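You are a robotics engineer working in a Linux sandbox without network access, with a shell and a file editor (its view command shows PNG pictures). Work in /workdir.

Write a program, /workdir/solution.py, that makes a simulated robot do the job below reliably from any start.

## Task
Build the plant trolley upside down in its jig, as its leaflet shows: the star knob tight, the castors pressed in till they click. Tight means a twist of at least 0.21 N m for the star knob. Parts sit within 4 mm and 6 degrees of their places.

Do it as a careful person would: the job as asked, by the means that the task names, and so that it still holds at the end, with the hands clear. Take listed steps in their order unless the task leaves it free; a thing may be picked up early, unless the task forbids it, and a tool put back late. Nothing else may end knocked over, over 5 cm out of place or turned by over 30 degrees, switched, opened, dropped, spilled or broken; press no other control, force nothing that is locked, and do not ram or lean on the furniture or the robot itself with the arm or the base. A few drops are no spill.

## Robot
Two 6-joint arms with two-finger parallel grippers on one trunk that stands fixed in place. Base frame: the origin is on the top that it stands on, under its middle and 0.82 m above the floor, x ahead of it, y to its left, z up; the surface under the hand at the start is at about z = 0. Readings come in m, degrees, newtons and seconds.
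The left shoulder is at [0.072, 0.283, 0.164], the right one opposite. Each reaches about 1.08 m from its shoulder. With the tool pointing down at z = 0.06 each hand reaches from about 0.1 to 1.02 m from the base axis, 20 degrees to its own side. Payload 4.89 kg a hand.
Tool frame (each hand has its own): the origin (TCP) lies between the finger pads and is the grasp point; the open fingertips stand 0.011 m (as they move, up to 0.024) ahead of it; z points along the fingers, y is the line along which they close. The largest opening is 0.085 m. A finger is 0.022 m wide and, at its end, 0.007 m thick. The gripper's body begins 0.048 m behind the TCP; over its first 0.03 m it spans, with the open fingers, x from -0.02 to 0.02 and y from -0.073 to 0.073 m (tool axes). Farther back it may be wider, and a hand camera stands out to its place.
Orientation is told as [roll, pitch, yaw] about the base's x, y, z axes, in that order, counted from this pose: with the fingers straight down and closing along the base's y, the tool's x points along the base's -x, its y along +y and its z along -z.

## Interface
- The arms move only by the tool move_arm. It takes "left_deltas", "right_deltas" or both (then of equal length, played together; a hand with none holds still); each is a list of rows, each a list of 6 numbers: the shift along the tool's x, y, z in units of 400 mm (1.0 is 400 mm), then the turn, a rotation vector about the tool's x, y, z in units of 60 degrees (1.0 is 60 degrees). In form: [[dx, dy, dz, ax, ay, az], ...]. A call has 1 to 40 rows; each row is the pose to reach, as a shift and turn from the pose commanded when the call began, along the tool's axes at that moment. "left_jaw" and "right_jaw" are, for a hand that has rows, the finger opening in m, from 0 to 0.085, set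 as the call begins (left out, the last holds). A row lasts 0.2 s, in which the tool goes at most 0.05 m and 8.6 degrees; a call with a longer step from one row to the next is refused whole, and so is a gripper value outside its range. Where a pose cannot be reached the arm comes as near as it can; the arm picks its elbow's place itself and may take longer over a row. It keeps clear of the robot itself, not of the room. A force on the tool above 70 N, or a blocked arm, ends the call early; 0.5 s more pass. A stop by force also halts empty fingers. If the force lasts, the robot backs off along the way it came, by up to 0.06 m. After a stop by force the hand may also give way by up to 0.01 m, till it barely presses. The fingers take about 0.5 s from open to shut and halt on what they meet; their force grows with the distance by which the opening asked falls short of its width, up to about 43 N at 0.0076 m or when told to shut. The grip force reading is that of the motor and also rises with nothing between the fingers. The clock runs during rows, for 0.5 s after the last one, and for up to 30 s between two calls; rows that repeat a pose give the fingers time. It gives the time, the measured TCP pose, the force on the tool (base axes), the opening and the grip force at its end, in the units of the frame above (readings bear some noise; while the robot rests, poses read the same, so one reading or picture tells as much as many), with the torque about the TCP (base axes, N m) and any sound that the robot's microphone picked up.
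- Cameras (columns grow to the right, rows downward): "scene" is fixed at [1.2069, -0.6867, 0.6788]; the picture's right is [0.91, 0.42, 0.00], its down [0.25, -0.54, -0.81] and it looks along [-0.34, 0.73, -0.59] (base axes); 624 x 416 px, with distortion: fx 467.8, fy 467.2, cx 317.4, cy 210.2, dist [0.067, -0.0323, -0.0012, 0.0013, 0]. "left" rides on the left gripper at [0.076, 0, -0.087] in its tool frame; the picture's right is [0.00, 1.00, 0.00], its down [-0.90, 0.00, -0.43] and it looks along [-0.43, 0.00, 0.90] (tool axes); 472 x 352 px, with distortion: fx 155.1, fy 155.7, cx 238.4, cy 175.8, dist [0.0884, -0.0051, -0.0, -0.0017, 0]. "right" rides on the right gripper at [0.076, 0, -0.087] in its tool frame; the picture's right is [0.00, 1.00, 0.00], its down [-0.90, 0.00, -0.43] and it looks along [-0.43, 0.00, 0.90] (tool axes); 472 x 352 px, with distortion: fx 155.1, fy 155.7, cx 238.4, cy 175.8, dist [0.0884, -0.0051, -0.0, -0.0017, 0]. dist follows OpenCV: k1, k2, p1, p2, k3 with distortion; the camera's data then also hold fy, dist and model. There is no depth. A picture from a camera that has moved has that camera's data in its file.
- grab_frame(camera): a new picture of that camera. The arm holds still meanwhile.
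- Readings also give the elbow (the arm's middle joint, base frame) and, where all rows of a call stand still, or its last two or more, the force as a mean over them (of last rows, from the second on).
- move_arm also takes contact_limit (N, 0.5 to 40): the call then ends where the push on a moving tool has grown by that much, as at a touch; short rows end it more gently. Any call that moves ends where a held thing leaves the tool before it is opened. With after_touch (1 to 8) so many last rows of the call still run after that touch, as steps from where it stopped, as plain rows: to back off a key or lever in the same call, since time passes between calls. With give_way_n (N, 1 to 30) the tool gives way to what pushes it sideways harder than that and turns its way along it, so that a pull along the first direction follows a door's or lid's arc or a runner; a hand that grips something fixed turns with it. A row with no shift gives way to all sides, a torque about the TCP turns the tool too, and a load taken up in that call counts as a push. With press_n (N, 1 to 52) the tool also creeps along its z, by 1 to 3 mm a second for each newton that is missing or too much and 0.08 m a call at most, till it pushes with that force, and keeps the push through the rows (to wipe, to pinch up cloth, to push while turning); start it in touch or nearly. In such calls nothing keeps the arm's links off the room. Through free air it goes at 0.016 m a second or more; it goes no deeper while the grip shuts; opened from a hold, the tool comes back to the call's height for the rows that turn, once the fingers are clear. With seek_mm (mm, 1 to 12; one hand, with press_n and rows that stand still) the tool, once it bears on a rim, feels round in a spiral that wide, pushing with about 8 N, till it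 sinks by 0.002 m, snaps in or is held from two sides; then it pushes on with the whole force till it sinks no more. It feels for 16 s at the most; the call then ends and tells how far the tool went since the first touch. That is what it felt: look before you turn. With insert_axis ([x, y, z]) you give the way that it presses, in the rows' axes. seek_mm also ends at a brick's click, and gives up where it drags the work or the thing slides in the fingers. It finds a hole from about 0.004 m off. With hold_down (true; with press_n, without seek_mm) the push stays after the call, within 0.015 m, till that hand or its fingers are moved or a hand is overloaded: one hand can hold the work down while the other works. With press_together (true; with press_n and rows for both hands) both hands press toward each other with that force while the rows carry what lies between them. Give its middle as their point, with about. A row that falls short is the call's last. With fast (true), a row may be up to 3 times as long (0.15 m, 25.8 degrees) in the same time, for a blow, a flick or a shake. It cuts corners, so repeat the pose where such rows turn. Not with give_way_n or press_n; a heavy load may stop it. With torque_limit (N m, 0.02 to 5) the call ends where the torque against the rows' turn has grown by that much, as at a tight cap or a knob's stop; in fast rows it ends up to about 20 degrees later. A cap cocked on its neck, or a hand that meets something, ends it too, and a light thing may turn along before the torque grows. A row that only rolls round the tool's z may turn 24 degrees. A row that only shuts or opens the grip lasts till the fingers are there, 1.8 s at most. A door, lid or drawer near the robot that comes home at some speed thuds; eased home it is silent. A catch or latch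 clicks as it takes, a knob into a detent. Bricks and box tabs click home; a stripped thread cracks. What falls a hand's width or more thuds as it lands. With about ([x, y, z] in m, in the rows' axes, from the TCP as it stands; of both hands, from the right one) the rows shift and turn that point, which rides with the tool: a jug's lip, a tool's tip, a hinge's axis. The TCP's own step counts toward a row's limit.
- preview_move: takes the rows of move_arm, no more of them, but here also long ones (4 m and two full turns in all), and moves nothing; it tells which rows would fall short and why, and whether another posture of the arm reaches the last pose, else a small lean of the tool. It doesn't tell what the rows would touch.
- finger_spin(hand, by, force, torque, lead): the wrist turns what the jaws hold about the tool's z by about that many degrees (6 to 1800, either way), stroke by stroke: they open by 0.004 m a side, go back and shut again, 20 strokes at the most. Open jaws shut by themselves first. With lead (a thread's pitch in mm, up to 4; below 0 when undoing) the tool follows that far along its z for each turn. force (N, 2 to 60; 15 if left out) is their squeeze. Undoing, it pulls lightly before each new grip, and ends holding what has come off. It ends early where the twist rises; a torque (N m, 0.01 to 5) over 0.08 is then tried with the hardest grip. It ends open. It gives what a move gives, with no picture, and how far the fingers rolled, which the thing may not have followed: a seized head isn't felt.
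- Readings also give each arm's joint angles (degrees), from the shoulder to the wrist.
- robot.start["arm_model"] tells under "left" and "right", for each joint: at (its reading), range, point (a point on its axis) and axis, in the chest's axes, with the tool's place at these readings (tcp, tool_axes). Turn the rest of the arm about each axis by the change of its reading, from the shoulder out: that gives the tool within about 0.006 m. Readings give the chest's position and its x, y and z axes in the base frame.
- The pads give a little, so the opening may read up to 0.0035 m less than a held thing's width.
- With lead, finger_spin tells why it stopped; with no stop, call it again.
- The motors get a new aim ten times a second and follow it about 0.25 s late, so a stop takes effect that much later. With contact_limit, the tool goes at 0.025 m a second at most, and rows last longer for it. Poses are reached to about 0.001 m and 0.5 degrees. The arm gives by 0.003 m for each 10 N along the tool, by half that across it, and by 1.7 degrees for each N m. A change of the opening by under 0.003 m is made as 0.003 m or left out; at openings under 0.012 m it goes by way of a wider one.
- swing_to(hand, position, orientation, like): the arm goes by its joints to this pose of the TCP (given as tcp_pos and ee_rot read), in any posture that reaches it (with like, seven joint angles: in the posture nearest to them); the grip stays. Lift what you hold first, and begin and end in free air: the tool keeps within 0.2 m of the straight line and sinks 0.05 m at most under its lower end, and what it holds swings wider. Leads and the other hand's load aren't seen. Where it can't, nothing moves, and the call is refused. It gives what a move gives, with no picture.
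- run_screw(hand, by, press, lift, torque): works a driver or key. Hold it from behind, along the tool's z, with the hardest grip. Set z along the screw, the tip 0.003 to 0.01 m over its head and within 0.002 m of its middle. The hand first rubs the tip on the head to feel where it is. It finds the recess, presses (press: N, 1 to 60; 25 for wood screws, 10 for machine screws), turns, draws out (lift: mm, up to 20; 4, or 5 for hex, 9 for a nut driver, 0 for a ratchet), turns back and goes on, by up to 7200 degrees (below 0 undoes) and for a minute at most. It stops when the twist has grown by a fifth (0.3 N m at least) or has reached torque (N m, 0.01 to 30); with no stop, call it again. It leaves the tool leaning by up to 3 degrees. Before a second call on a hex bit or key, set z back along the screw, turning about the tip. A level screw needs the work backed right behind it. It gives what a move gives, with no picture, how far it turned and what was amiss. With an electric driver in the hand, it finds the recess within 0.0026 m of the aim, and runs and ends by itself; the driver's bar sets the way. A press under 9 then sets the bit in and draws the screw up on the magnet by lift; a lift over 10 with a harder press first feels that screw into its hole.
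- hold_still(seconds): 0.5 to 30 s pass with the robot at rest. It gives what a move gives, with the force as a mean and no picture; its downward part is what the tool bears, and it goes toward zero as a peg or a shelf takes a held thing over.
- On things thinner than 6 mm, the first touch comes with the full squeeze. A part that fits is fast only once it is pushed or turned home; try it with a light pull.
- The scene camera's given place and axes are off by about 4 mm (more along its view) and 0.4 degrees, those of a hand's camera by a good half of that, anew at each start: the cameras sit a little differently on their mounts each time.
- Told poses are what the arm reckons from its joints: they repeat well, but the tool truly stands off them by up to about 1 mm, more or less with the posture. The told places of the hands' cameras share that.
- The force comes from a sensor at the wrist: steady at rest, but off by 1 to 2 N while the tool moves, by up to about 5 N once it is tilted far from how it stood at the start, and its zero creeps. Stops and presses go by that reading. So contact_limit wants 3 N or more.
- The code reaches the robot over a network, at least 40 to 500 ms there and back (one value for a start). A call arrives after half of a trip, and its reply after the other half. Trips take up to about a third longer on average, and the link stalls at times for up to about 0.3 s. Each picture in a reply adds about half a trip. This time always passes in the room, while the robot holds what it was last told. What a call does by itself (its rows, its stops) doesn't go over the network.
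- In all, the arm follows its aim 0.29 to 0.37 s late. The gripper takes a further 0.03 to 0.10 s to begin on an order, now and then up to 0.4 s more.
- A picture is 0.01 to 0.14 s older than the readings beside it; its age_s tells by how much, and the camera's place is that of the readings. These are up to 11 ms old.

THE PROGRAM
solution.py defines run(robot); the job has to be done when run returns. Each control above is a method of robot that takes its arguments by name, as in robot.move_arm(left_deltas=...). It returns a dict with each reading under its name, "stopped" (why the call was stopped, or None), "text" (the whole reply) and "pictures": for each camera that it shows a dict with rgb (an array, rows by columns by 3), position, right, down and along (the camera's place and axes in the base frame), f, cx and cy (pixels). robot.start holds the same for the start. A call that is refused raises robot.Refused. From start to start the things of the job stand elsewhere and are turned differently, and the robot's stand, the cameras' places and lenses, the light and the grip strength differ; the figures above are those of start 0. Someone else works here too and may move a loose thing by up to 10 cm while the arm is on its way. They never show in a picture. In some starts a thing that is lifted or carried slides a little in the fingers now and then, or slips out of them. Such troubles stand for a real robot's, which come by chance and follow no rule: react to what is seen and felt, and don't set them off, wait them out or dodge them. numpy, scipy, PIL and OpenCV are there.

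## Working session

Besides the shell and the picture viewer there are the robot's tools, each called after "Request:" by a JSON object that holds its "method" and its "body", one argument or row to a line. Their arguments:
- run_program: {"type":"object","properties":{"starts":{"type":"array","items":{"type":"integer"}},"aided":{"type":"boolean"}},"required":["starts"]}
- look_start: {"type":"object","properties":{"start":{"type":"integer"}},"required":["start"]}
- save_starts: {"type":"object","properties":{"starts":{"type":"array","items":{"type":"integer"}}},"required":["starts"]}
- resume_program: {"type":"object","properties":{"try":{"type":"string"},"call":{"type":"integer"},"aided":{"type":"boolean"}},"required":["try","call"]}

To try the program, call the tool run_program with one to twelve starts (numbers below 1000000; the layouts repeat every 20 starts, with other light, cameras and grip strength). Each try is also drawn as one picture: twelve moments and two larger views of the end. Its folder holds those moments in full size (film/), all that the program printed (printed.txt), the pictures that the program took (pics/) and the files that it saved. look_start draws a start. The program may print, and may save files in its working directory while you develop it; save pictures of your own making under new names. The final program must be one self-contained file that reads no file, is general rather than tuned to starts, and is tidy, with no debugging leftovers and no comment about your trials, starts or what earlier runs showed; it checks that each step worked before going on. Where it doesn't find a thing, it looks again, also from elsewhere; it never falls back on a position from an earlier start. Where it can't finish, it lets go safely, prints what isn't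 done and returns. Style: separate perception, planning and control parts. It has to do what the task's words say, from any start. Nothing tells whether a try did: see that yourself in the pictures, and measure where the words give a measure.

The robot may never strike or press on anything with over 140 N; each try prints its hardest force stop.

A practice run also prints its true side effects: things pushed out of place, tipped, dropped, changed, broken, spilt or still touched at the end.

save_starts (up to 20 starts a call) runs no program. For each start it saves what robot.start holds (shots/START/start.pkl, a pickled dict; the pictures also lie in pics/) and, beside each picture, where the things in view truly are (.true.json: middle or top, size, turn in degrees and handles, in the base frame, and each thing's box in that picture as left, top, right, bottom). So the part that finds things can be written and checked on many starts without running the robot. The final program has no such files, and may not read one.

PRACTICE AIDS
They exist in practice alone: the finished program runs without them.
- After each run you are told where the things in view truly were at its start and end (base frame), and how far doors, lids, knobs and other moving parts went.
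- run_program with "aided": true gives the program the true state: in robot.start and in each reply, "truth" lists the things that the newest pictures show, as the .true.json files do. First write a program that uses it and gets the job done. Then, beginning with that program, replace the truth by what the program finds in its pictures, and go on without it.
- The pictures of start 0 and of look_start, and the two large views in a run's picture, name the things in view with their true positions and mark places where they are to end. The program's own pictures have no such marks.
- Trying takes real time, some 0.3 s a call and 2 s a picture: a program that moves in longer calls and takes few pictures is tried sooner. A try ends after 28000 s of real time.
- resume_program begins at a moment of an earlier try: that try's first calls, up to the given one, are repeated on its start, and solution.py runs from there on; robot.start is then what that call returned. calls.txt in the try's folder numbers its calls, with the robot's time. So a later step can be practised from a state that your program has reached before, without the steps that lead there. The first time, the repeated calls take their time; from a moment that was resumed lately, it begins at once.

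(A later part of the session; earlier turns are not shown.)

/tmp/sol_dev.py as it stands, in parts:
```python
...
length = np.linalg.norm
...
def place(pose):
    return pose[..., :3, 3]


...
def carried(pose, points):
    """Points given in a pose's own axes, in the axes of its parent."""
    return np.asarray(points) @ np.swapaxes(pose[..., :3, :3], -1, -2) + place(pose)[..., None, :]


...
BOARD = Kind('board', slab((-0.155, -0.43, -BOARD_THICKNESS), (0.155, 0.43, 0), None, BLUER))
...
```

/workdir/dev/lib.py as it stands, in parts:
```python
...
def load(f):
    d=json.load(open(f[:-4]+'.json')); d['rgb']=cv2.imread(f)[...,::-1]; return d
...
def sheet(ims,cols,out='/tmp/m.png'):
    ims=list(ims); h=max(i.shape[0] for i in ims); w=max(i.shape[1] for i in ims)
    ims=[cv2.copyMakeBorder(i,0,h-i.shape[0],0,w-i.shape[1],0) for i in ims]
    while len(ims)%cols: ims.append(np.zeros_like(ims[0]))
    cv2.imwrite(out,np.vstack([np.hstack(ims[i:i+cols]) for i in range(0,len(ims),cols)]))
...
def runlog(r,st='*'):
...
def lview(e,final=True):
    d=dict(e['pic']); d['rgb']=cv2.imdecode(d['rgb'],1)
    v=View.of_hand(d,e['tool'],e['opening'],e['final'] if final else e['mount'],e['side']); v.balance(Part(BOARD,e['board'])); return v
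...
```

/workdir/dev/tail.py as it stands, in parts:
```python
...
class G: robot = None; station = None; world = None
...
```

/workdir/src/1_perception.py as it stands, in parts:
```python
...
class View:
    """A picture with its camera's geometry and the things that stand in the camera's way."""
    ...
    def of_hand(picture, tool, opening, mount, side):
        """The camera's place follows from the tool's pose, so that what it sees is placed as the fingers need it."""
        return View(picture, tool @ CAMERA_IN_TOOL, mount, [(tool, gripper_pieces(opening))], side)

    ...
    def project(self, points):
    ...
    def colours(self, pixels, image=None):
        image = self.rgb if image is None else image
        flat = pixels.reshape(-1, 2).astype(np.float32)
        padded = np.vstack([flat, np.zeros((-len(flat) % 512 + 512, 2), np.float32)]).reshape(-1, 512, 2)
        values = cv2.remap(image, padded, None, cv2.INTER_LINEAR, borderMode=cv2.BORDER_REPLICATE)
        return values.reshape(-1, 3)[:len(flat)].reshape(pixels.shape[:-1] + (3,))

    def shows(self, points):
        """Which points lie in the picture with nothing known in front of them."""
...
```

Request:
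{"method": "run_program", "body": {
  "starts": [117,118,119,120],
  "aided": true
}}

```text
start 117: the program ran to its end; ended at 817 s after 289 calls; force stops 0; side effects: none; picture: runs/020_start117/film.png
truly, at the start (base frame, m): cross beam middle [0.855, -0.125, 0.024], turned 180.0 degrees; wide washer middle [0.95, 0.2, 0.026], turned 90.0 degrees; end guard middle [0.926, -0.295, 0.021], turned 180.0 degrees; castor socket middle [0.955, 0.305, 0.027], turned 90.0 degrees; end guard middle [0.93, -0.204, 0.021], turned 90.0 degrees; castor socket middle [0.955, 0.365, 0.027], turned 90.0 degrees; end guard middle [0.82, -0.299, 0.021], turned -90.0 degrees; castor socket middle [0.955, 0.425, 0.027], turned 90.0 degrees; end guard middle [0.816, -0.207, 0.021], turned 180.0 degrees; castor socket middle [0.955, 0.485, 0.027], turned 90.0 degrees; star knob middle [0.76, 0.2, 0.023], turned 90.0 degrees; twin castor middle [0.755, 0.354, 0.049], turned 90.0 degrees; twin castor middle [0.755, 0.469, 0.049], turned 90.0 degrees; twin castor middle [0.84, 0.354, 0.049], turned 90.0 degrees; twin castor middle [0.84, 0.469, 0.049], turned 90.0 degrees; glue bottle middle [0.5, -0.465, 0.088], turned -100.0 degrees
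truly, at the end (base frame, m): cross beam middle [0.858, 0.09, 0.024], turned -179.0 degrees; wide washer middle [0.857, 0.089, 0.037], turned 69.0 degrees; end guard middle [0.796, -0.01, 0.021], turned -90.0 degrees; castor socket middle [0.929, 0.159, 0.025], turned 65.0 degrees; end guard middle [0.738, 0.088, 0.03], turned -179.0 degrees; castor socket middle [0.956, 0.365, 0.027], turned 90.0 degrees; end guard middle [0.856, 0.209, 0.03], turned 91.0 degrees; castor socket middle [0.956, 0.425, 0.027], turned 90.0 degrees; end guard middle [0.977, 0.091, 0.03], turned 1.0 degrees; castor socket middle [0.956, 0.485, 0.027], turned 90.0 degrees; star knob middle [0.858, 0.089, 0.049], turned 46.0 degrees; twin castor middle [0.757, 0.353, 0.049], turned 90.0 degrees; twin castor middle [0.756, 0.468, 0.049], turned 90.0 degrees; twin castor middle [0.842, 0.354, 0.049], turned 90.0 degrees; twin castor middle [0.841, 0.469, 0.049], turned 90.0 degrees; shelf pin middle [0.667, -0.415, 0.005], turned 31.0 degrees
truly, parts that move: island left top drawer slides from 0 (shut) to 351 (open) mm: 0 at the start, 0 to 0 on the way, 0 at the end
[34 76] stock False [('studded beam', [0.855, 0.088], 90), ('cross beam', [0.854, -0.125], 0), ('star knob', [0.76, 0.199], 2), ('end guard', [0.82, -0.208], 180), ('end guard', [0.82, -0.296], -90), ('end guard', [0.93, -0.208], 90), ('end guard', [0.93, -0.296], 180), ('socket', [0.955, 0.423], 0), ('socket', [0.955, 0.304], 0), ('socket', [0.978, 0.039], 0), ('castor', [0.84, 0.34], 88), ('castor', [0.755, 0.34], 89), ('castor', [0.84, 0.454], 88)]
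[58 147] stock False [('studded beam', [0.855, 0.088], 90), ('cross beam', [0.854, -0.125], 0), ('star knob', [0.76, 0.199], 2), ('end guard', [0.82, -0.208], 180), ('end guard', [0.82, -0.296], -90), ('end guard', [0.93, -0.208], 90), ('end guard', [0.93, -0.296], 180), ('socket', [0.955, 0.423], 0), ('socket', [0.955, 0.304], 0), ('socket', [0.978, 0.039], 0), ('castor', [0.84, 0.34], 88), ('castor', [0.755, 0.34], 89), ('castor', [0.84, 0.454], 88), ('socket', [0.955, 0.484], 0)]
[130 326] held star knob  nom 0.24 best 0.28 shift [ 0.  0. -0.] turn [ 0. -0.  0.] true-est [ 0.5 -1.4  0.2] dyaw 0 dtilt -0
[168 565] held end guard  nom 0.79 best 0.96 shift [-0.  -0.3  0. ] turn [ 0.  0. -0.] true-est [-0.6 -0.6 -1.7] dyaw 0 dtilt 5
[251 715] INJECT guard far [856.  -27.6  39. ] yaw -90 tilt 0
[275 756]    ! move_arm ['stopped in row 5 (left hand): the held thing left the tool; the commanded pose is now the measured one']
Trying again: the socket slipped out.
[281 766] study socket [986.1  17.   42.6]
[288 782] tumbled socket at [995.1   5.   18.6] -> [998.3  -2.1  24.1] yaw -11 tilt 78 match 0.70 true-est [-68.5 148.4   3.5] dyaw 0 dtilt -78
[288 782] searched socket True [998.3  -2.1  24.1] yaw -11 tilt 78 true-est [-68.5 148.4   3.5] dyaw 0 dtilt -78 [([0.929, 0.159, 0.025], 65.0, 0)]
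[288 782] == no transfer socket
[288 782] drag socket [998.3  -2.1  24.1] yaw -11 tilt 78
Giving up: the socket is out of reach.
Not done: 4 x socket, 4 x castor.
[289 817] real 1614 s, cpu 437 s

start 118: the program ran to its end; ended at 1088 s after 460 calls; force stops 0; side effects: none; picture: runs/020_start118/film.png
truly, at the start (base frame, m): cross beam middle [0.855, -0.125, 0.024], turned 180.0 degrees; wide washer middle [0.95, 0.2, 0.026], turned 90.0 degrees; end guard middle [0.926, -0.295, 0.021], turned 180.0 degrees; castor socket middle [0.955, 0.305, 0.027], turned 90.0 degrees; end guard middle [0.93, -0.204, 0.021], turned 90.0 degrees; castor socket middle [0.955, 0.365, 0.027], turned 90.0 degrees; end guard middle [0.82, -0.299, 0.021], turned -90.0 degrees; castor socket middle [0.955, 0.425, 0.027], turned 90.0 degrees; end guard middle [0.816, -0.207, 0.021], turned 180.0 degrees; castor socket middle [0.955, 0.485, 0.027], turned 90.0 degrees; star knob middle [0.76, 0.2, 0.023], turned 90.0 degrees; twin castor middle [0.755, 0.354, 0.049], turned 90.0 degrees; twin castor middle [0.755, 0.469, 0.049], turned 90.0 degrees; twin castor middle [0.84, 0.354, 0.049], turned 90.0 degrees; twin castor middle [0.84, 0.469, 0.049], turned 90.0 degrees; glue bottle middle [0.5, -0.465, 0.088], turned -100.0 degrees
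truly, at the end (base frame, m): cross beam middle [0.855, 0.089, 0.024], turned 180.0 degrees; wide washer middle [0.855, 0.089, 0.037], turned 65.0 degrees; end guard middle [0.855, -0.031, 0.03], turned -90.0 degrees; castor socket middle [0.856, -0.027, 0.032], turned 73.0 degrees; end guard middle [0.736, 0.089, 0.03], turned 180.0 degrees; castor socket middle [0.739, 0.089, 0.032], turned 54.0 degrees; end guard middle [0.856, 0.209, 0.03], turned 90.0 degrees; castor socket middle [0.971, 0.089, 0.032], turned 52.0 degrees; end guard middle [0.975, 0.089, 0.03], turned 0.0 degrees; castor socket middle [0.856, 0.205, 0.032], turned 72.0 degrees; star knob middle [0.855, 0.089, 0.049], turned 65.0 degrees; twin castor middle [0.726, 0.089, 0.059], turned -180.0 degrees; twin castor middle [0.958, 0.089, 0.059], turned -180.0 degrees; twin castor middle [0.855, -0.014, 0.059], turned 90.0 degrees; twin castor middle [0.855, 0.218, 0.059], turned 91.0 degrees; shelf pin middle [0.667, -0.415, 0.005], turned 31.0 degrees
truly, parts that move: island left top drawer slides from 0 (shut) to 351 (open) mm: 0 at the start, 0 to 0 on the way, 0 at the end; island right top drawer slides from 0 (shut) to 351 (open) mm: 0 at the start, 0 to 0 on the way, 0 at the end
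[34 95] stock False [('studded beam', [0.855, 0.09], 90), ('cross beam', [0.857, -0.126], -180), ('washer', [0.951, 0.2], 0), ('star knob', [0.759, 0.2], -1), ('end guard', [0.82, -0.208], 180), ('end guard', [0.82, -0.296], -90), ('end guard', [0.931, -0.208], 90), ('end guard', [0.931, -0.296], 180), ('socket', [0.956, 0.365], 0), ('socket', [0.956, 0.425], 0), ('socket', [0.956, 0.305], 0), ('socket', [0.956, 0.485], 0), ('castor', [0.754, 0.341], 89), ('castor', [0.754, 0.456], 88), ('castor', [0.842, 0.34], 91)]
[155 554] INJECT guard near [970.2  90.1  39. ] yaw 1 tilt 0
[163 565]    ! move_arm ['the left forearm leant on something, up to 19 N']
[164 566]    ! move_arm ['the left forearm leant on something, up to 19 N']
[165 568]    ! move_arm ['the left forearm leant on something, up to 18 N']
[166 569]    ! move_arm ['the left forearm leant on something, up to 17 N']
Trying again: the end guard has left its seat.
[254 738] == target 2 ('stop', '[750.6 209.7  38. ] yaw 75 tilt 0')
[266 769]    ! move_arm ['the left forearm leant on something, up to 8 N']
[267 771]    ! move_arm ['the left forearm leant on something, up to 8 N']
[268 773]    ! move_arm ['the left forearm leant on something, up to 7 N']
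[270 775]    ! move_arm ['the left forearm leant on something, up to 11 N']
[366 936] INJECT weak press
[368 938] press False F [-4.  -0.2  7.7] sank 0.4
[380 954] stamp True
[396 985] INJECT weak press
[397 986] press False F [-3.   2.7  5.4] sank 0.2
[410 1003] stamp True
The trolley is built.
[460 1088] real 1942 s, cpu 280 s

start 119: the program ran to its end; ended at 1090 s after 473 calls; force stops 0; side effects: none; picture: runs/020_start119/film.png
truly, at the start (base frame, m): cross beam middle [0.855, -0.125, 0.024], turned 180.0 degrees; wide washer middle [0.95, 0.2, 0.026], turned 90.0 degrees; end guard middle [0.926, -0.295, 0.021], turned 180.0 degrees; castor socket middle [0.955, 0.305, 0.027], turned 90.0 degrees; end guard middle [0.93, -0.204, 0.021], turned 90.0 degrees; castor socket middle [0.955, 0.365, 0.027], turned 90.0 degrees; end guard middle [0.82, -0.299, 0.021], turned -90.0 degrees; castor socket middle [0.955, 0.425, 0.027], turned 90.0 degrees; end guard middle [0.816, -0.207, 0.021], turned 180.0 degrees; castor socket middle [0.955, 0.485, 0.027], turned 90.0 degrees; star knob middle [0.76, 0.2, 0.023], turned 90.0 degrees; twin castor middle [0.755, 0.354, 0.049], turned 90.0 degrees; twin castor middle [0.755, 0.469, 0.049], turned 90.0 degrees; twin castor middle [0.84, 0.354, 0.049], turned 90.0 degrees; twin castor middle [0.84, 0.469, 0.049], turned 90.0 degrees; trolley leaflet middle [0.593, 0.137, 0.133], turned 91.0 degrees
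truly, at the end (base frame, m): cross beam middle [0.855, 0.091, 0.024], turned -180.0 degrees; wide washer middle [0.855, 0.091, 0.037], turned 66.0 degrees; end guard middle [0.855, -0.029, 0.03], turned -90.0 degrees; castor socket middle [0.855, -0.025, 0.032], turned 72.0 degrees; end guard middle [0.735, 0.09, 0.03], turned -180.0 degrees; castor socket middle [0.855, 0.207, 0.032], turned 72.0 degrees; end guard middle [0.855, 0.211, 0.03], turned 90.0 degrees; castor socket middle [0.971, 0.091, 0.032], turned 74.0 degrees; end guard middle [0.974, 0.091, 0.03], turned 0.0 degrees; castor socket middle [0.739, 0.09, 0.032], turned -51.0 degrees; star knob middle [0.855, 0.091, 0.049], turned 63.0 degrees; twin castor middle [0.726, 0.09, 0.059], turned -178.0 degrees; twin castor middle [0.958, 0.091, 0.059], turned -179.0 degrees; twin castor middle [0.855, -0.012, 0.059], turned 90.0 degrees; twin castor middle [0.855, 0.22, 0.059], turned 90.0 degrees; shelf pin middle [0.667, -0.415, 0.005], turned 31.0 degrees
truly, parts that move: island left top drawer slides from 0 (shut) to 351 (open) mm: 0 at the start, 0 to 0 on the way, 0 at the end; island right top drawer slides from 0 (shut) to 351 (open) mm: 0 at the start, 0 to 0 on the way, 0 at the end
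Trying again: the fingers missed the end guard.
[104 417] study end guard [ 816.3 -207.1   21. ]
[110 429] tumbled end guard at [ 800.3 -120.6   27.3] -> [ 808.6 -117.8   30. ] yaw -179 tilt 0 match 0.99 true-est [-0.9 -0.1  0. ] dyaw -0 dtilt -0
[110 429] searched end guard True [ 808.6 -117.8   30. ] yaw -179 tilt 0 true-est [-0.9 -0.1  0. ] dyaw -0 dtilt -0 [([0.804, -0.118, 0.021], -179.0, 0)]
[110 429] == plan end guard right [ 808.6 -117.8   30. ] yaw -179 tilt 0 cost 21.1 plain lean 0 -> stop [751.9 -12.5  30. ] yaw -120 tilt 0 7s
[200 601] INJECT guard far [738.9  88.3  39. ] yaw -179 tilt 0
[280 750] sight end guard False 0.00 moved [0. 0. 0.] 0.0 true-est [ 19.8 -59.3  -9. ] dyaw 0 dtilt -0
Trying again: the end guard has left its seat.
[280 750] == target 2 ('stop', '[774.5 259.3  38. ] yaw 45 tilt 0')
[286 766] study end guard [733.6  91.1  30. ]
[292 776] tumbled end guard at [752.   32.3  27.3] -> [758.9  29.4  30. ] yaw -179 tilt 0 match 0.95 true-est [-0.1 -0.4  0. ] dyaw 0 dtilt -0
[292 776] searched end guard True [758.9  29.4  30. ] yaw -179 tilt 0 true-est [-0.1 -0.4  0. ] dyaw 0 dtilt -0 [([0.755, 0.029, 0.021], -179.0, 0)]
[403 986] INJECT weak press
[405 988] press False F [ 0.  -0.3 10.5] sank 0.2
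[417 1003] stamp True
[456 1068] INJECT weak press
[458 1070] press False F [-3.1  1.1 10.6] sank 0.3
[470 1085] stamp True
The trolley is built.
[473 1090] real 1946 s, cpu 203 s

start 120: the program ran to its end; ended at 1125 s after 535 calls; force stops 0; side effects: none; picture: runs/020_start120/film.png
truly, at the start (base frame, m): cross beam middle [0.855, -0.125, 0.024], turned -180.0 degrees; wide washer middle [0.95, 0.2, 0.026], turned 90.0 degrees; end guard middle [0.926, -0.295, 0.021], turned 180.0 degrees; castor socket middle [0.955, 0.305, 0.027], turned 90.0 degrees; end guard middle [0.93, -0.203, 0.021], turned 90.0 degrees; castor socket middle [0.955, 0.365, 0.027], turned 90.0 degrees; end guard middle [0.82, -0.299, 0.021], turned -90.0 degrees; castor socket middle [0.955, 0.425, 0.027], turned 90.0 degrees; end guard middle [0.816, -0.207, 0.021], turned 180.0 degrees; castor socket middle [0.955, 0.485, 0.027], turned 90.0 degrees; star knob middle [0.76, 0.2, 0.023], turned 90.0 degrees; twin castor middle [0.755, 0.354, 0.049], turned 90.0 degrees; twin castor middle [0.755, 0.469, 0.049], turned 90.0 degrees; twin castor middle [0.84, 0.354, 0.049], turned 90.0 degrees; twin castor middle [0.84, 0.469, 0.049], turned 90.0 degrees; trolley leaflet middle [0.586, 0.082, 0.133], turned 90.0 degrees
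truly, at the end (base frame, m): cross beam middle [0.854, 0.09, 0.024], turned -179.0 degrees; wide washer middle [0.855, 0.09, 0.038], turned 68.0 degrees; end guard middle [0.854, -0.03, 0.03], turned -90.0 degrees; castor socket middle [0.97, 0.091, 0.032], turned 48.0 degrees; end guard middle [0.735, 0.088, 0.03], turned -179.0 degrees; castor socket middle [0.854, -0.027, 0.032], turned 72.0 degrees; end guard middle [0.854, 0.209, 0.03], turned 90.0 degrees; castor socket middle [0.854, 0.206, 0.032], turned -93.0 degrees; end guard middle [0.974, 0.091, 0.03], turned 1.0 degrees; castor socket middle [0.738, 0.089, 0.032], turned -29.0 degrees; star knob middle [0.854, 0.09, 0.049], turned 72.0 degrees; twin castor middle [0.725, 0.088, 0.059], turned -180.0 degrees; twin castor middle [0.957, 0.091, 0.059], turned -180.0 degrees; twin castor middle [0.854, -0.013, 0.059], turned 90.0 degrees; twin castor middle [0.854, 0.219, 0.059], turned 88.0 degrees; shelf pin middle [0.667, -0.415, 0.005], turned 31.0 degrees
truly, parts that move: island left top drawer slides from 0 (shut) to 351 (open) mm: 0 at the start, 0 to 0 on the way, 0 at the end; island right top drawer slides from 0 (shut) to 351 (open) mm: 0 at the start, 0 to 0 on the way, 0 at the end
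[38 118] sight cross beam False 0.13 moved [0. 0. 0.] 0.0 true-est [-24.1 -19.2  -0. ] dyaw -0 dtilt -0
Trying again: the cross beam is not where it was.
[39 120] study cross beam [ 855.1 -124.8   24. ]
[45 130] tumbled cross beam at [ 869.  -146.5   25.2] -> [ 837.2 -144.5   36.3] yaw 179 tilt 0 match 0.55 true-est [-6.2  0.6 -0.3] dyaw 1 dtilt -0
[45 130] searched cross beam True [ 837.2 -144.5   36.3] yaw 179 tilt 0 true-est [-6.2  0.6 -0.3] dyaw 1 dtilt -0 [([0.831, -0.144, 0.024], 180.0, 0)]
[45 130] == plan cross beam right [ 837.2 -144.5   36.3] yaw 179 tilt 0 cost 13.1 plain lean 8 -> seat [854.4  90.1  36. ] yaw -180 tilt 0 0s
[176 523] INJECT guard far [854.3 205.8  39. ] yaw 90 tilt 0
Trying again: the end guard has left its seat.
[240 635] == target 2 ('stop', '[750.  185.5  38. ] yaw -120 tilt 0')
[293 720] sight end guard False 0.00 moved [0. 0. 0.] 0.0 true-est [ 57.7 -18.6  -9. ] dyaw -3 dtilt -0
Trying again: the end guard has left its seat.
[293 720] == target 2 ('stop', '[775.  260.5  38. ] yaw 150 tilt 0')
[300 738] study end guard [854.3 209.2  30. ]
[306 750] tumbled end guard at [911.  195.5  27.3] -> [911.9 186.   30. ] yaw 86 tilt 0 match 0.93 true-est [-0.1  1.2  0. ] dyaw 1 dtilt 0
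[306 750] searched end guard True [911.9 186.   30. ] yaw 86 tilt 0 true-est [-0.1  1.2  0. ] dyaw 1 dtilt 0 [([0.912, 0.191, 0.021], 87.0, 0)]
[306 750] == plan end guard left [911.9 186.   30. ] yaw 86 tilt 0 cost 12.3 pinch 52 lean 15 -> stop [748.1 188.7  30. ] yaw -60 tilt 0 22s
Trying again: the end guard has left its seat.
[366 863] == target 2 ('stop', '[775.  260.5  38. ] yaw -135 tilt 0')
[494 1070] INJECT weak press
[495 1071] press False F [-4.9 -0.4  5.5] sank 0.2
[504 1080] stamp True
[520 1108] INJECT weak press
[522 1109] press False F [-0.3  3.4  6.5] sank 1.7
[532 1121] stamp True
The trolley is built.
[535 1125] real 2018 s, cpu 202 s
```

```bash
cd /workdir && echo "020: 117-120 aided, tail_inj (guard shove, weak press): 117 FAILED (false socket in survey, false tumbled), 118-120 built; 118 forearm leant" >> dev/runs.txt; sed -n 1,40p runs/020_start117/log.txt | cut -c1-220; grep -n -B3 "left its seat" runs/020_start120/log.txt | cut -c1-200; ls runs/020_start117/pics | head -40 | tr '\n' ' '
```

```text
[27 61] mount [ 1.8  1.8 -4.1] [-0.13, 0.21, -0.18] 26 0.05 marks 8
[34 76] mount [-1.7 -0.2 -4.1] [0.07, 0.07, -0.16] 8 0.05 marks 8
[34 76] stock False [('studded beam', [0.855, 0.088], 90), ('cross beam', [0.854, -0.125], 0), ('star knob', [0.76, 0.199], 2), ('end guard', [0.82, -0.208], 180), ('end guard', [0.82, -0.296], -90), ('end guard', [0.93,
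[58 147] stock False [('studded beam', [0.855, 0.088], 90), ('cross beam', [0.854, -0.125], 0), ('star knob', [0.76, 0.199], 2), ('end guard', [0.82, -0.208], 180), ('end guard', [0.82, -0.296], -90), ('end guard', [0.93
[82 217] stock True [('studded beam', [0.855, 0.088], 90), ('cross beam', [0.854, -0.125], 0), ('star knob', [0.76, 0.199], 2), ('end guard', [0.82, -0.208], 180), ('end guard', [0.82, -0.296], -90), ('end guard', [0.93,
[82 217] board [855.1  89.1  12. ] leaflet [679.4  81.   -0. ] -2.6
[82 217] == plan cross beam right [ 854.1 -125.4   36. ] yaw 0 tilt 0 cost 2.3 plain lean 4 -> seat [855.4  88.5  36. ] yaw -0 tilt 0 0s
[85 256] sight cross beam True 0.96 moved [ 1.  -1.1  0. ] -0.3 true-est [-0.2  1.6 -0. ] dyaw 0 dtilt 0
[90 263] gripped 1.00 shift [-0.1 -0.   0. ] true-est [-0.1  0.5  0. ] dyaw 0 dtilt -0
[90 263] gripped w 0.0439
[93 267] held cross beam  nom 0.86 best 0.87 shift [ 0. -0.  0.] turn [-0.  0.  0.] true-est [-0.   1.   0.3] dyaw 0 dtilt -0
[93 267] sight studded beam True 0.80 moved [0.1 0.1 0. ] 0.1 true-est [-0.5  1.4 -0. ] dyaw 0 dtilt 0
[96 274] lowered 0.1
[100 278] sight cross beam True 1.00 moved [-1.8 -0.5  0. ] -0.2 true-est [ 1.3  1.  -0. ] dyaw 0 dtilt 0
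[100 278] == plan washer left [948.9 197.8  27. ] yaw 0 tilt 0 cost 3.1 plain lean 8 -> seat [855.5  88.6  39. ] yaw -45 tilt 0 0s
[104 289] sight washer True 0.86 moved [1.3 1.  0. ] 0.0 true-est [-0.2  1.2  0.5] dyaw 0 dtilt 0
[109 296] gripped 0.86 shift [0.9 0.9 0.1] true-est [-0.6  1.4  0.5] dyaw 0 dtilt -0
[109 296] gripped w 0.0275
[112 299] held washer  nom 0.88 best 0.88 shift [-0.  -0.1 -0. ] turn [ 0. -0. -0.] true-est [-0.9  0.7 -0.4] dyaw 0 dtilt 1
[112 299] sight studded beam True 0.94 moved [-0.8  0.2  0. ] -0.1 true-est [ 0.3  1.2 -0. ] dyaw 0 dtilt -0
[115 304] lowered 2.4
[119 307] sight washer True 1.00 moved [-0.   0.9  0. ] 0.0 true-est [-0.7  0.3  0.5] dyaw 0 dtilt -0
[119 307] == plan star knob left [760.  199.4  33. ] yaw 2 tilt 0 cost 0.4 plain lean 0 -> seat [854.7  88.8  60. ] yaw 60 tilt 0 0s
[122 315] sight star knob True 1.00 moved [-0.1 -0.3  0. ] -1.6 true-est [ 0.1 -0.3  0.5] dyaw 0 dtilt -0
[127 322] gripped 0.61 shift [ 1.1 -1.9  0. ] true-est [ 1.7 -1.1  0.5] dyaw 0 dtilt -0
[127 322] gripped w 0.0328
[130 326] held star knob  nom 0.24 best 0.28 shift [ 0.  0. -0.] turn [ 0. -0.  0.] true-est [ 0.5 -1.4  0.2] dyaw 0 dtilt -0
[130 326] sight studded beam True 0.95 moved [ 0.2 -0.3  0. ] -0.1 true-est [ 0.1  1.6 -0. ] dyaw 0 dtilt -0
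[134 340]    ! move_arm ['the left tool went since the first touch: [0.0013, 0.0015, -0.002]']
[135 405]    ! finger_spin ['fingers rolled: 940.0']
[136 470]    ! finger_spin ['fingers rolled: 900.0']
[137 506]    ! finger_spin ['fingers rolled: 303.0', 'stopped: the twist at the wrist rose to the torque asked for']
[141 510] sight star knob True 1.00 moved [-0.4 -0.   0. ] -32.2 true-est [ 1.  -0.5 -0.5] dyaw 0 dtilt -0
[141 510] == plan end guard right [ 819.9 -208.1   30. ] yaw 180 tilt 0 cost 14.1 plain lean 0 -> stop [751.9 -37.6  30. ] yaw -120 tilt 0 8s
[144 524] sight end guard True 0.99 moved [-0.3 -0.1  0. ] 0.2 true-est [0.2 1.2 0. ] dyaw -0 dtilt 0
[149 531] gripped 0.74 shift [-0.3 -0.1  0. ] true-est [-0.1  0.4  0. ] dyaw -0 dtilt -0
[149 531] gripped w 0.0508
[152 535] held end guard  nom 0.63 best 0.63 shift [0.  0.1 0. ] turn [-0.  0.  0.] true-est [-0.6 -0.1  0.3] dyaw 0 dtilt -0
[156 542] == plan end guard left [751.7 -36.9  30. ] yaw -120 tilt 0 cost 10.5 plain lean 23 -> seat [968.7  87.5  39. ] yaw -0 tilt 0 0s
[159 548] sight end guard True 0.99 moved [-0.3  0.   0. ] 0.2 true-est [0.5 0.1 0. ] dyaw -0 dtilt 0
90-[236 630] gripped w 0.0227
91-[239 633] held socket  nom 0.73 best 0.73 shift [-0.  -0.3  0. ] turn [ 0. -0. -0.] true-est [-1.1  0.9 -0.2] dyaw 0 dtilt -0
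92-[239 633] sight end guard True 1.00 moved [4.8 0.5 0. ] -0.1 true-est [-0.  1. -0.] dyaw 0 dtilt -0
93:[239 633] setback: the end guard has left its seat
--
115-[290 716] gripped w 0.0227
116-[293 720] held socket  nom 0.84 best 0.84 shift [-0.   0.1 -0. ] turn [0. 0. 0.] true-est [ 0.2 -0.5  0.2] dyaw 0 dtilt -0
117-[293 720] sight end guard False 0.00 moved [0. 0. 0.] 0.0 true-est [ 57.7 -18.6  -9. ] dyaw -3 dtilt -0
118:[293 720] setback: the end guard has left its seat
--
148-[363 858] gripped w 0.0227
149-[366 863] held socket  nom 0.88 best 0.88 shift [-0.  -0.3 -0. ] turn [-0.  0.  0.] true-est [-0.1 -0.5  0.3] dyaw 0 dtilt -0
150-[366 863] sight end guard True 1.00 moved [-1.6 -1.   0. ] -1.1 true-est [-0.5  0.6 -0. ] dyaw 0 dtilt -0
151:[366 863] setback: the end guard has left its seat
000_left.json 000_left.png 000_right.json 000_right.png 000_scene.json 000_scene.png 004_right.json 004_right.png 008_left.json 008_left.png 010_left.json 010_left.png 012_left.json 012_left.png 016_left.json 016_left.png 018_left.json 018_left.png 022_right.json 022_right.png 025_right.json 025_right.png 029_right.json 029_right.png 032_right.json 032_right.png 034_right.json 034_right.png 038_left.json 038_left.png 041_left.json 041_left.png 043_left.json 043_left.png 047_right.json 047_right.png 049_right.json 049_right.png 053_left.json 053_left.png 
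```

View /workdir/runs/020_start117/film.png

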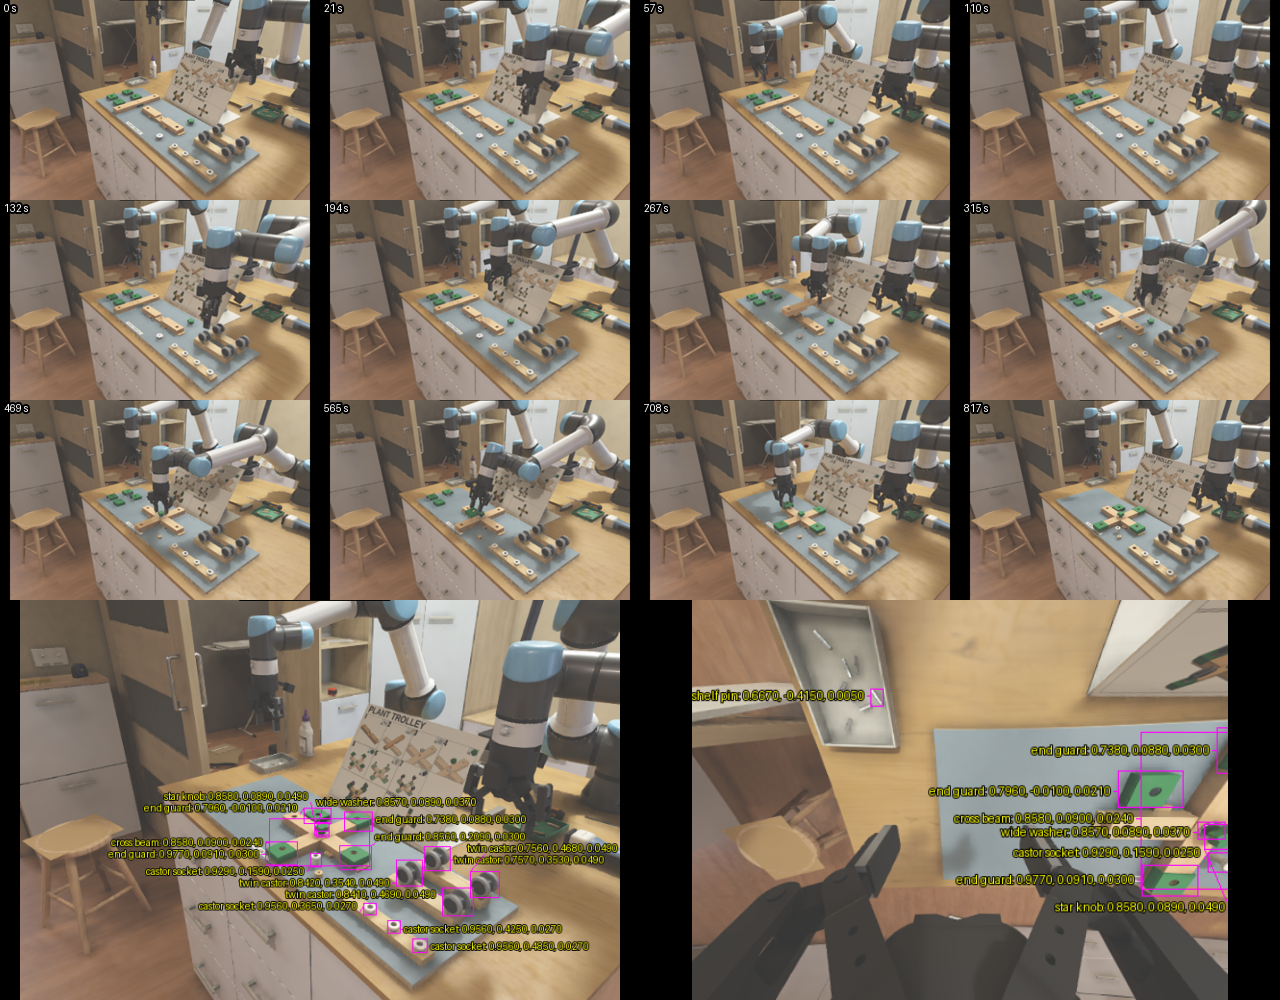

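```bash
cd /workdir/dev && cat > s15.py <<'E'
from lib import *
L=runlog(20,int(sys.argv[1])); E=[e for e in L if e['n']<=int(sys.argv[2])]
sheet([cv2.putText(np.clip(lview(e).rgb,0,255).astype(np.uint8)[...,::-1].copy(),'%d %s'%(e['n'],e['side']),(5,15),0,0.5,(255,0,255),1) for e in E[:12]],3)
E
python3 s15.py 117 34; sed -n 1,30p ../runs/020_start117/trace.txt | cut -c1-140
```

```text
1 1.9 move_arm {'left_deltas': 4} [0.7535, 0.474, 0.2017] [-0.2, 0.0, -0.1] F [0.2, -0.2, 0.2] T [0.02, 0.02, 0.0] w 0.0851 j7 -15.7 
2 5.6 move_arm {'right_deltas': 15, 'right_jaw': 0.085} [0.8296, -0.1752, 0.1917] [0.1, 0.0, 90.1] F [0.1, 0.1, 0.0] T [-0.02, -0.01, 0.0] w
3 grab_frame {'camera': 'right'}
4 8.9 move_arm {'right_deltas': 12} [0.7547, -0.3063, 0.2022] [0.0, -0.4, -0.3] F [0.2, 0.8, 0.2] T [-0.1, 0.03, 0.01] w 0.0851 j7 -1.4 
5 12.2 move_arm {'left_deltas': 12, 'left_jaw': 0.085} [0.8185, 0.0298, 0.1901] [-3.5, 2.0, 90.0] F [0.6, 0.4, -0.3] T [-0.07, 0.1, -0.03] w
6 grab_frame {'camera': 'left'}
7 14.1 move_arm {'left_deltas': 5, 'left_jaw': 0.085} [0.8295, 0.2243, 0.192] [0.0, 0.0, 90.0] F [0.6, 0.1, 0.0] T [0.01, 0.09, -0.03] w 0.0
8 grab_frame {'camera': 'left'}
9 16.2 move_arm {'left_deltas': 5, 'left_jaw': 0.085} [0.8283, 0.4242, 0.1925] [-0.1, -0.1, 90.0] F [0.5, -0.1, 0.0] T [0.03, 0.07, -0.01] w
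10 grab_frame {'camera': 'left'}
11 21.1 move_arm {'left_deltas': 20, 'left_jaw': 0.085} [0.8285, 0.3544, 0.1916] [0.2, -0.1, -66.4] F [0.0, 0.2, 0.4] T [-0.04, 0.0, 0.01] w
12 22.4 move_arm {'left_deltas': 3} [0.8286, 0.3441, 0.1921] [0.0, 0.2, -90.0] F [0.2, 0.1, 0.1] T [-0.03, 0.04, -0.01] w 0.0851 j7 -94.2 
13 grab_frame {'camera': 'left'}
14 24.7 move_arm {'left_deltas': 6, 'left_jaw': 0.085} [0.8296, 0.1438, 0.1923] [0.0, 0.2, -90.0] F [0.2, 0.6, 0.0] T [-0.1, 0.03, -0.01] w 
15 grab_frame {'camera': 'left'}
16 28.0 move_arm {'left_deltas': 12} [0.7525, 0.4742, 0.202] [-0.4, -0.1, 0.2] F [0.1, -0.4, 0.1] T [0.05, 0.02, -0.02] w 0.0851 j7 -15.6 
17 31.1 move_arm {'right_deltas': 12, 'right_jaw': 0.085} [0.8289, -0.0554, 0.1917] [0.0, -0.2, -89.8] F [0.2, -0.1, 0.4] T [0.03, 0.01, 0.0
18 grab_frame {'camera': 'right'}
19 33.2 move_arm {'right_deltas': 6, 'right_jaw': 0.085} [0.8302, -0.2557, 0.1921] [0.0, 0.0, -89.7] F [-0.2, 1.1, 0.8] T [-0.16, -0.02, 0.0
20 grab_frame {'camera': 'right'}
21 51.9 move_arm {'right_deltas': 20, 'right_jaw': 0.085} [0.8131, -0.2574, 0.1423] [0.2, -0.1, 70.2] F [-0.2, 0.3, 0.8] T [-0.04, -0.03, -0
22 53.6 move_arm {'right_deltas': 5} [0.8086, -0.2577, 0.1298] [0.2, -0.1, 110.2] F [0.1, 1.0, 1.1] T [-0.13, -0.01, 0.0] w 0.0851 j7 -108.0
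23 grab_frame {'camera': 'right'}
24 57.3 move_arm {'right_deltas': 14, 'right_jaw': 0.085} [0.8618, -0.2956, 0.1301] [0.3, 0.1, 0.2] F [-0.4, 0.4, 0.6] T [-0.06, -0.07, -0.0
25 grab_frame {'camera': 'right'}
26 61.0 move_arm {'right_deltas': 14, 'right_jaw': 0.085} [0.8086, -0.3333, 0.1301] [0.2, 0.0, -110.0] F [0.5, 0.0, 0.2] T [0.02, 0.06, 0.0]
27 grab_frame {'camera': 'right'}
28 65.4 move_arm {'right_deltas': 14} [0.755, -0.3059, 0.2022] [0.0, -0.2, -0.2] F [0.4, 0.1, 0.1] T [-0.01, 0.05, -0.01] w 0.0851 j7 -1.4 
29 69.0 move_arm {'left_deltas': 14, 'left_jaw': 0.085} [0.8395, 0.2397, 0.1359] [0.2, -0.1, 110.2] F [0.1, 0.4, 0.3] T [-0.07, 0.01, 0.0] w
30 grab_frame {'camera': 'left'}
```

View /tmp/m.png

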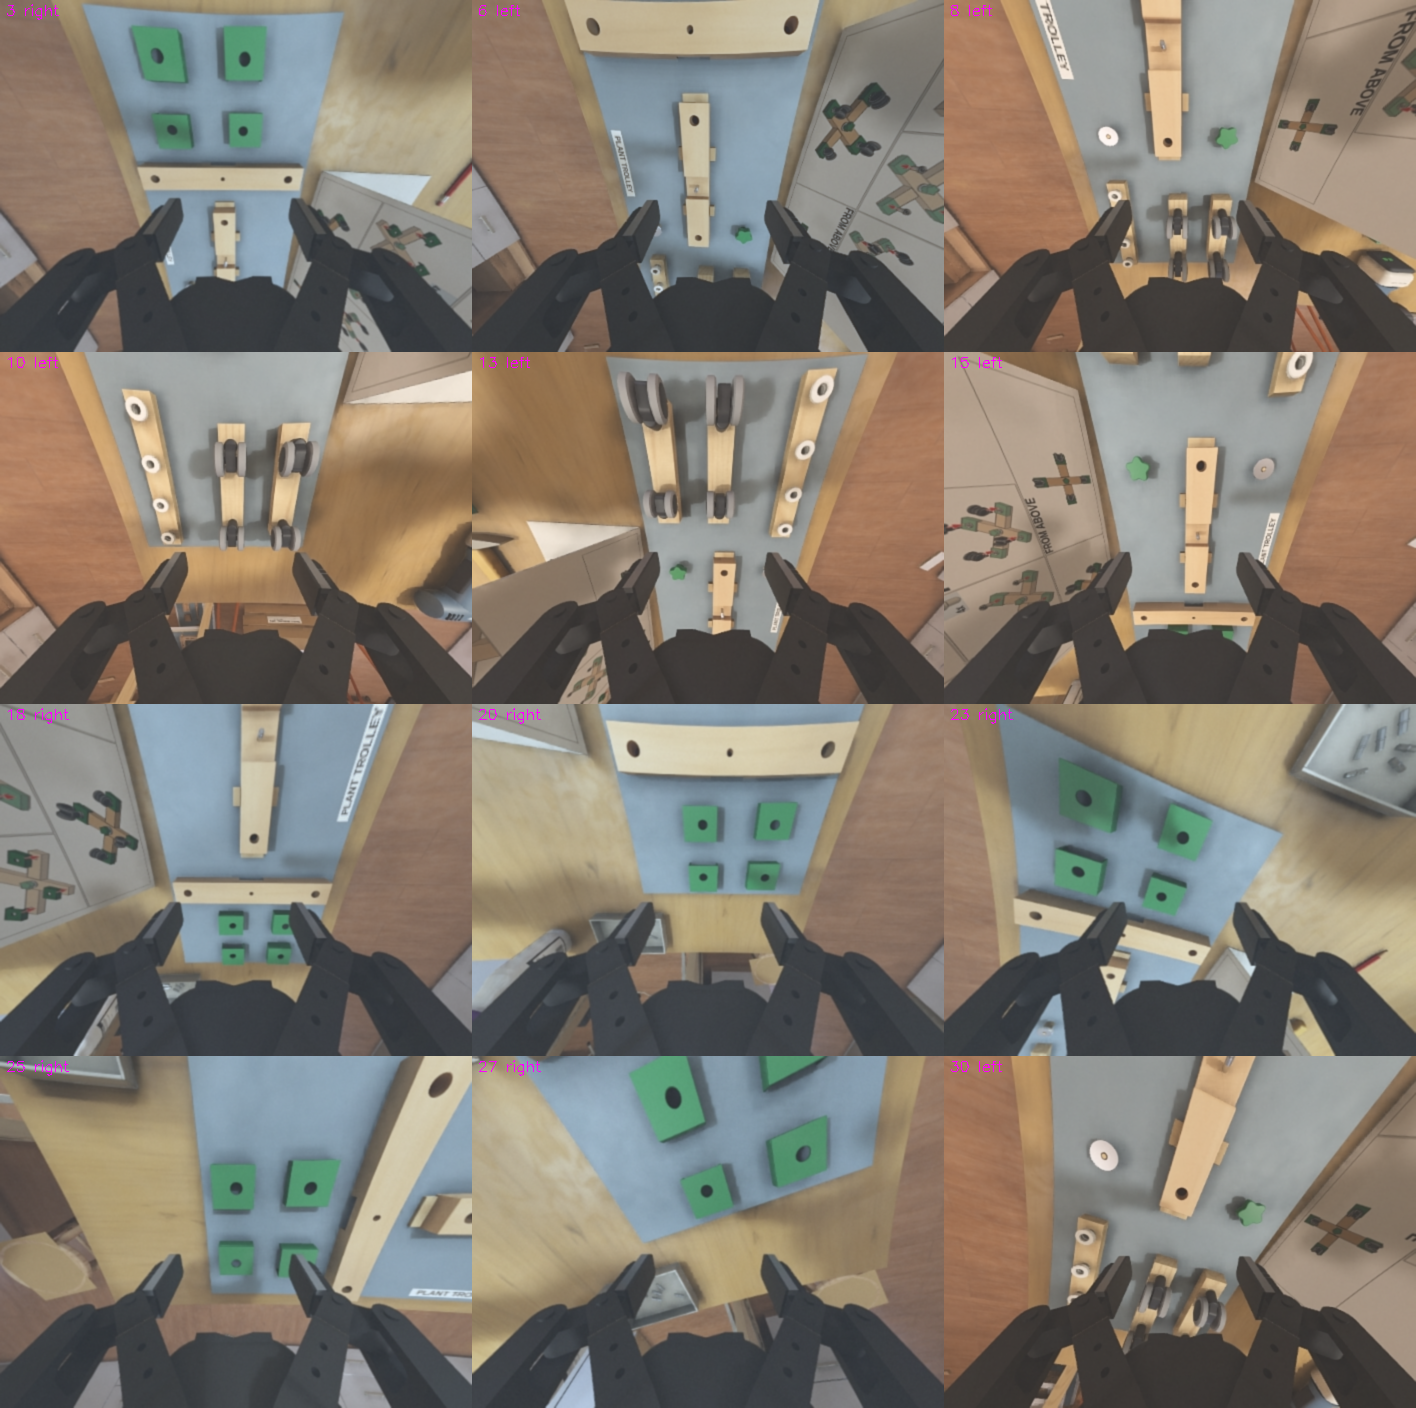

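```bash
cd /workdir/dev && cat > c1.py <<'E'
from lib import *
grid = np.stack(np.meshgrid(np.linspace(-1, 1, 60), np.linspace(-1, 1, 60), [0]), -1).reshape(-1, 3)
out=[]
for d in sorted(glob.glob('/workdir/runs/0*/log.pkl')):
    r,st=d.split('/')[-2].split('_start'); r=int(r)
    if r<14: continue
    L=pickle.load(open(d,'rb'))
    for e in L:
        p=dict(e['pic']); p['rgb']=cv2.imdecode(p['rgb'],1)
        v=View.of_hand(p,e['tool'],e['opening'],np.zeros(6),e['side'])
        pts=carried(e['board'],grid*BOARD.high); px=v.project(pts); w=v.shows(pts)/length(pts-place(v.pose),axis=1)**2; c=v.colours(px)
        out.append((r,int(st),e['n'],e['side'],e['tag'],w[w>0].astype('f4'),c[w>0]))
pickle.dump(out,open('/tmp/cols.pkl','wb')); print(len(out))
E
time python3 c1.py; cat > c2.py <<'E'
import pickle,numpy as np,collections
O=pickle.load(open('/tmp/cols.pkl','rb')); G=collections.defaultdict(list)
def wq(x,w,q):
    o=np.argsort(x); return x[o][np.minimum(np.searchsorted(np.cumsum(w[o])/w.sum(),q),len(x)-1)]
for r,st,n,side,tag,w,c in O:
    if len(w)<20: continue
    l=np.log(c+1); blue=l[:,2]-(l[:,0]+l[:,1])/2
    ref=wq(blue,w,np.array([0.5,0.8,0.95])); sel=blue>ref[1]-0.05
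    G[r,st,side].append(np.r_[ref,np.median(l[sel,2]-l[sel,0]),np.median(l[sel,2]-l[sel,1]),w[sel].sum()/w.sum(),np.median(c[sel].mean(axis=1))])
np.set_printoptions(precision=2,suppress=True,linewidth=200)
for k,v in G.items():
    v=np.array(v); print(k,len(v),'q80',np.percentile(v[:,1],[0,50,100]),'q95',np.percentile(v[:,2],[0,50,100]),'b/r',np.percentile(v[:,3],[0,50,100]),'share %.2f'%v[:,5].min(),'light',np.percentile(v[:,6],[0,100]).round())
E
python3 c2.py
```

```text
2109
(14, 100, 'right') 21 q80 [0.   0.01 0.01] q95 [0.01 0.01 0.02] b/r [0.01 0.02 0.02] share 0.50 light [140. 171.]
(14, 100, 'left') 35 q80 [0.03 0.04 0.05] q95 [0.04 0.05 0.06] b/r [0.06 0.08 0.09] share 0.52 light [157. 198.]
(14, 101, 'right') 17 q80 [0.1 0.1 0.1] q95 [0.1  0.11 0.11] b/r [0.14 0.15 0.15] share 0.51 light [144. 169.]
(14, 101, 'left') 43 q80 [0.02 0.04 0.05] q95 [0.04 0.05 0.06] b/r [0.05 0.08 0.08] share 0.44 light [133. 174.]
(14, 102, 'right') 13 q80 [0.11 0.11 0.12] q95 [0.12 0.12 0.13] b/r [0.14 0.15 0.15] share 0.47 light [137. 172.]
(14, 102, 'left') 16 q80 [0.11 0.13 0.13] q95 [0.13 0.13 0.14] b/r [0.14 0.17 0.18] share 0.39 light [157. 192.]
(14, 103, 'right') 17 q80 [0.12 0.12 0.12] q95 [0.12 0.13 0.13] b/r [0.18 0.18 0.19] share 0.52 light [147. 188.]
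(14, 103, 'left') 44 q80 [0.15 0.16 0.17] q95 [0.16 0.17 0.18] b/r [0.21 0.23 0.23] share 0.44 light [150. 192.]
(15, 104, 'right') 25 q80 [0.15 0.15 0.16] q95 [0.16 0.16 0.16] b/r [0.2  0.22 0.22] share 0.42 light [137. 163.]
(15, 104, 'left') 74 q80 [0.13 0.14 0.15] q95 [0.14 0.15 0.15] b/r [0.18 0.2  0.21] share 0.41 light [136. 180.]
(16, 105, 'right') 13 q80 [-0.02  0.    0.01] q95 [0.01 0.01 0.01] b/r [0.01 0.02 0.03] share 0.49 light [143. 170.]
(16, 105, 'left') 14 q80 [0.03 0.04 0.05] q95 [0.04 0.05 0.05] b/r [0.04 0.06 0.07] share 0.48 light [167. 205.]
(16, 106, 'right') 9 q80 [0.09 0.1  0.1 ] q95 [0.1  0.11 0.11] b/r [0.14 0.15 0.15] share 0.43 light [150. 168.]
(16, 106, 'left') 8 q80 [0.06 0.07 0.08] q95 [0.08 0.08 0.08] b/r [0.09 0.1  0.11] share 0.42 light [146. 178.]
(17, 105, 'right') 35 q80 [-0.01  0.    0.02] q95 [0.01 0.01 0.03] b/r [0.01 0.02 0.04] share 0.47 light [138. 171.]
(17, 105, 'left') 71 q80 [0.03 0.04 0.05] q95 [0.04 0.05 0.06] b/r [0.03 0.06 0.08] share 0.44 light [151. 204.]
(17, 106, 'right') 28 q80 [0.09 0.1  0.11] q95 [0.1  0.11 0.12] b/r [0.14 0.15 0.15] share 0.44 light [148. 193.]
(17, 106, 'left') 64 q80 [0.06 0.07 0.08] q95 [0.07 0.08 0.09] b/r [0.08 0.11 0.12] share 0.40 light [141. 181.]
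(18, 107, 'right') 24 q80 [0.09 0.11 0.12] q95 [0.11 0.12 0.13] b/r [0.15 0.16 0.17] share 0.36 light [129. 166.]
(18, 107, 'left') 69 q80 [0.12 0.14 0.15] q95 [0.13 0.15 0.15] b/r [0.16 0.19 0.21] share 0.37 light [151. 198.]
(18, 108, 'right') 24 q80 [-0.01  0.01  0.02] q95 [0.01 0.01 0.03] b/r [-0.01  0.01  0.02] share 0.50 light [160. 200.]
(18, 108, 'left') 60 q80 [0.01 0.04 0.04] q95 [0.03 0.04 0.06] b/r [0.02 0.05 0.06] share 0.42 light [157. 198.]
(18, 109, 'right') 47 q80 [0.03 0.05 0.07] q95 [0.04 0.05 0.07] b/r [0.06 0.08 0.09] share 0.35 light [145. 170.]
(18, 109, 'left') 66 q80 [0.02 0.04 0.05] q95 [0.04 0.05 0.07] b/r [0.04 0.07 0.09] share 0.36 light [131. 168.]
(18, 110, 'right') 24 q80 [0.14 0.15 0.17] q95 [0.16 0.16 0.19] b/r [0.2  0.21 0.23] share 0.34 light [123. 157.]
(18, 110, 'left') 56 q80 [0.14 0.16 0.17] q95 [0.15 0.17 0.19] b/r [0.19 0.22 0.23] share 0.33 light [141. 178.]
(19, 111, 'right') 79 q80 [0.05 0.11 0.13] q95 [0.1  0.11 0.14] b/r [0.08 0.15 0.17] share 0.33 light [145. 191.]
(19, 111, 'left') 96 q80 [0.04 0.1  0.11] q95 [0.09 0.11 0.13] b/r [0.07 0.14 0.16] share 0.35 light [136. 188.]
(19, 112, 'right') 62 q80 [0.01 0.04 0.06] q95 [0.04 0.05 0.08] b/r [0.04 0.06 0.08] share 0.43 light [148. 188.]
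(19, 112, 'left') 132 q80 [0.   0.05 0.06] q95 [0.03 0.06 0.08] b/r [0.03 0.08 0.1 ] share 0.39 light [144. 196.]
(19, 113, 'right') 61 q80 [0.09 0.1  0.12] q95 [0.1  0.11 0.13] b/r [0.13 0.15 0.16] share 0.34 light [129. 174.]
(19, 113, 'left') 117 q80 [0.06 0.08 0.09] q95 [0.08 0.09 0.11] b/r [0.08 0.1  0.12] share 0.35 light [142. 201.]
(19, 114, 'right') 22 q80 [0.15 0.16 0.18] q95 [0.16 0.17 0.19] b/r [0.21 0.22 0.24] share 0.48 light [156. 188.]
(19, 114, 'left') 74 q80 [0.09 0.12 0.12] q95 [0.11 0.12 0.13] b/r [0.12 0.15 0.16] share 0.38 light [132. 188.]
(19, 116, 'right') 49 q80 [0.01 0.03 0.04] q95 [0.03 0.03 0.05] b/r [0.03 0.04 0.05] share 0.35 light [139. 171.]
(19, 116, 'left') 107 q80 [0.07 0.09 0.11] q95 [0.09 0.1  0.12] b/r [0.11 0.14 0.15] share 0.37 light [128. 170.]
(20, 117, 'right') 37 q80 [0.1  0.11 0.12] q95 [0.11 0.12 0.13] b/r [0.15 0.16 0.17] share 0.43 light [137. 168.]
(20, 117, 'left') 40 q80 [-0.    0.01  0.01] q95 [0.01 0.01 0.02] b/r [-0.02  0.02  0.03] share 0.44 light [130. 169.]
(20, 118, 'right') 28 q80 [-0.01  0.    0.02] q95 [0.01 0.01 0.03] b/r [0.   0.03 0.04] share 0.50 light [140. 165.]
(20, 118, 'left') 72 q80 [0.04 0.06 0.07] q95 [0.06 0.07 0.08] b/r [0.06 0.09 0.11] share 0.45 light [128. 172.]
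(20, 119, 'right') 32 q80 [0.03 0.05 0.07] q95 [0.05 0.06 0.09] b/r [0.06 0.08 0.09] share 0.33 light [170. 206.]
(20, 119, 'left') 68 q80 [0.03 0.05 0.07] q95 [0.04 0.06 0.08] b/r [0.05 0.08 0.1 ] share 0.39 light [142. 193.]
(20, 120, 'right') 28 q80 [-0.    0.01  0.02] q95 [0.01 0.02 0.03] b/r [0.02 0.03 0.04] share 0.42 light [150. 197.]
(20, 120, 'left') 88 q80 [0.02 0.04 0.05] q95 [0.03 0.05 0.06] b/r [0.03 0.06 0.08] share 0.39 light [143. 190.]
real	0m21.352s
user	0m20.600s
sys	0m0.426s
```

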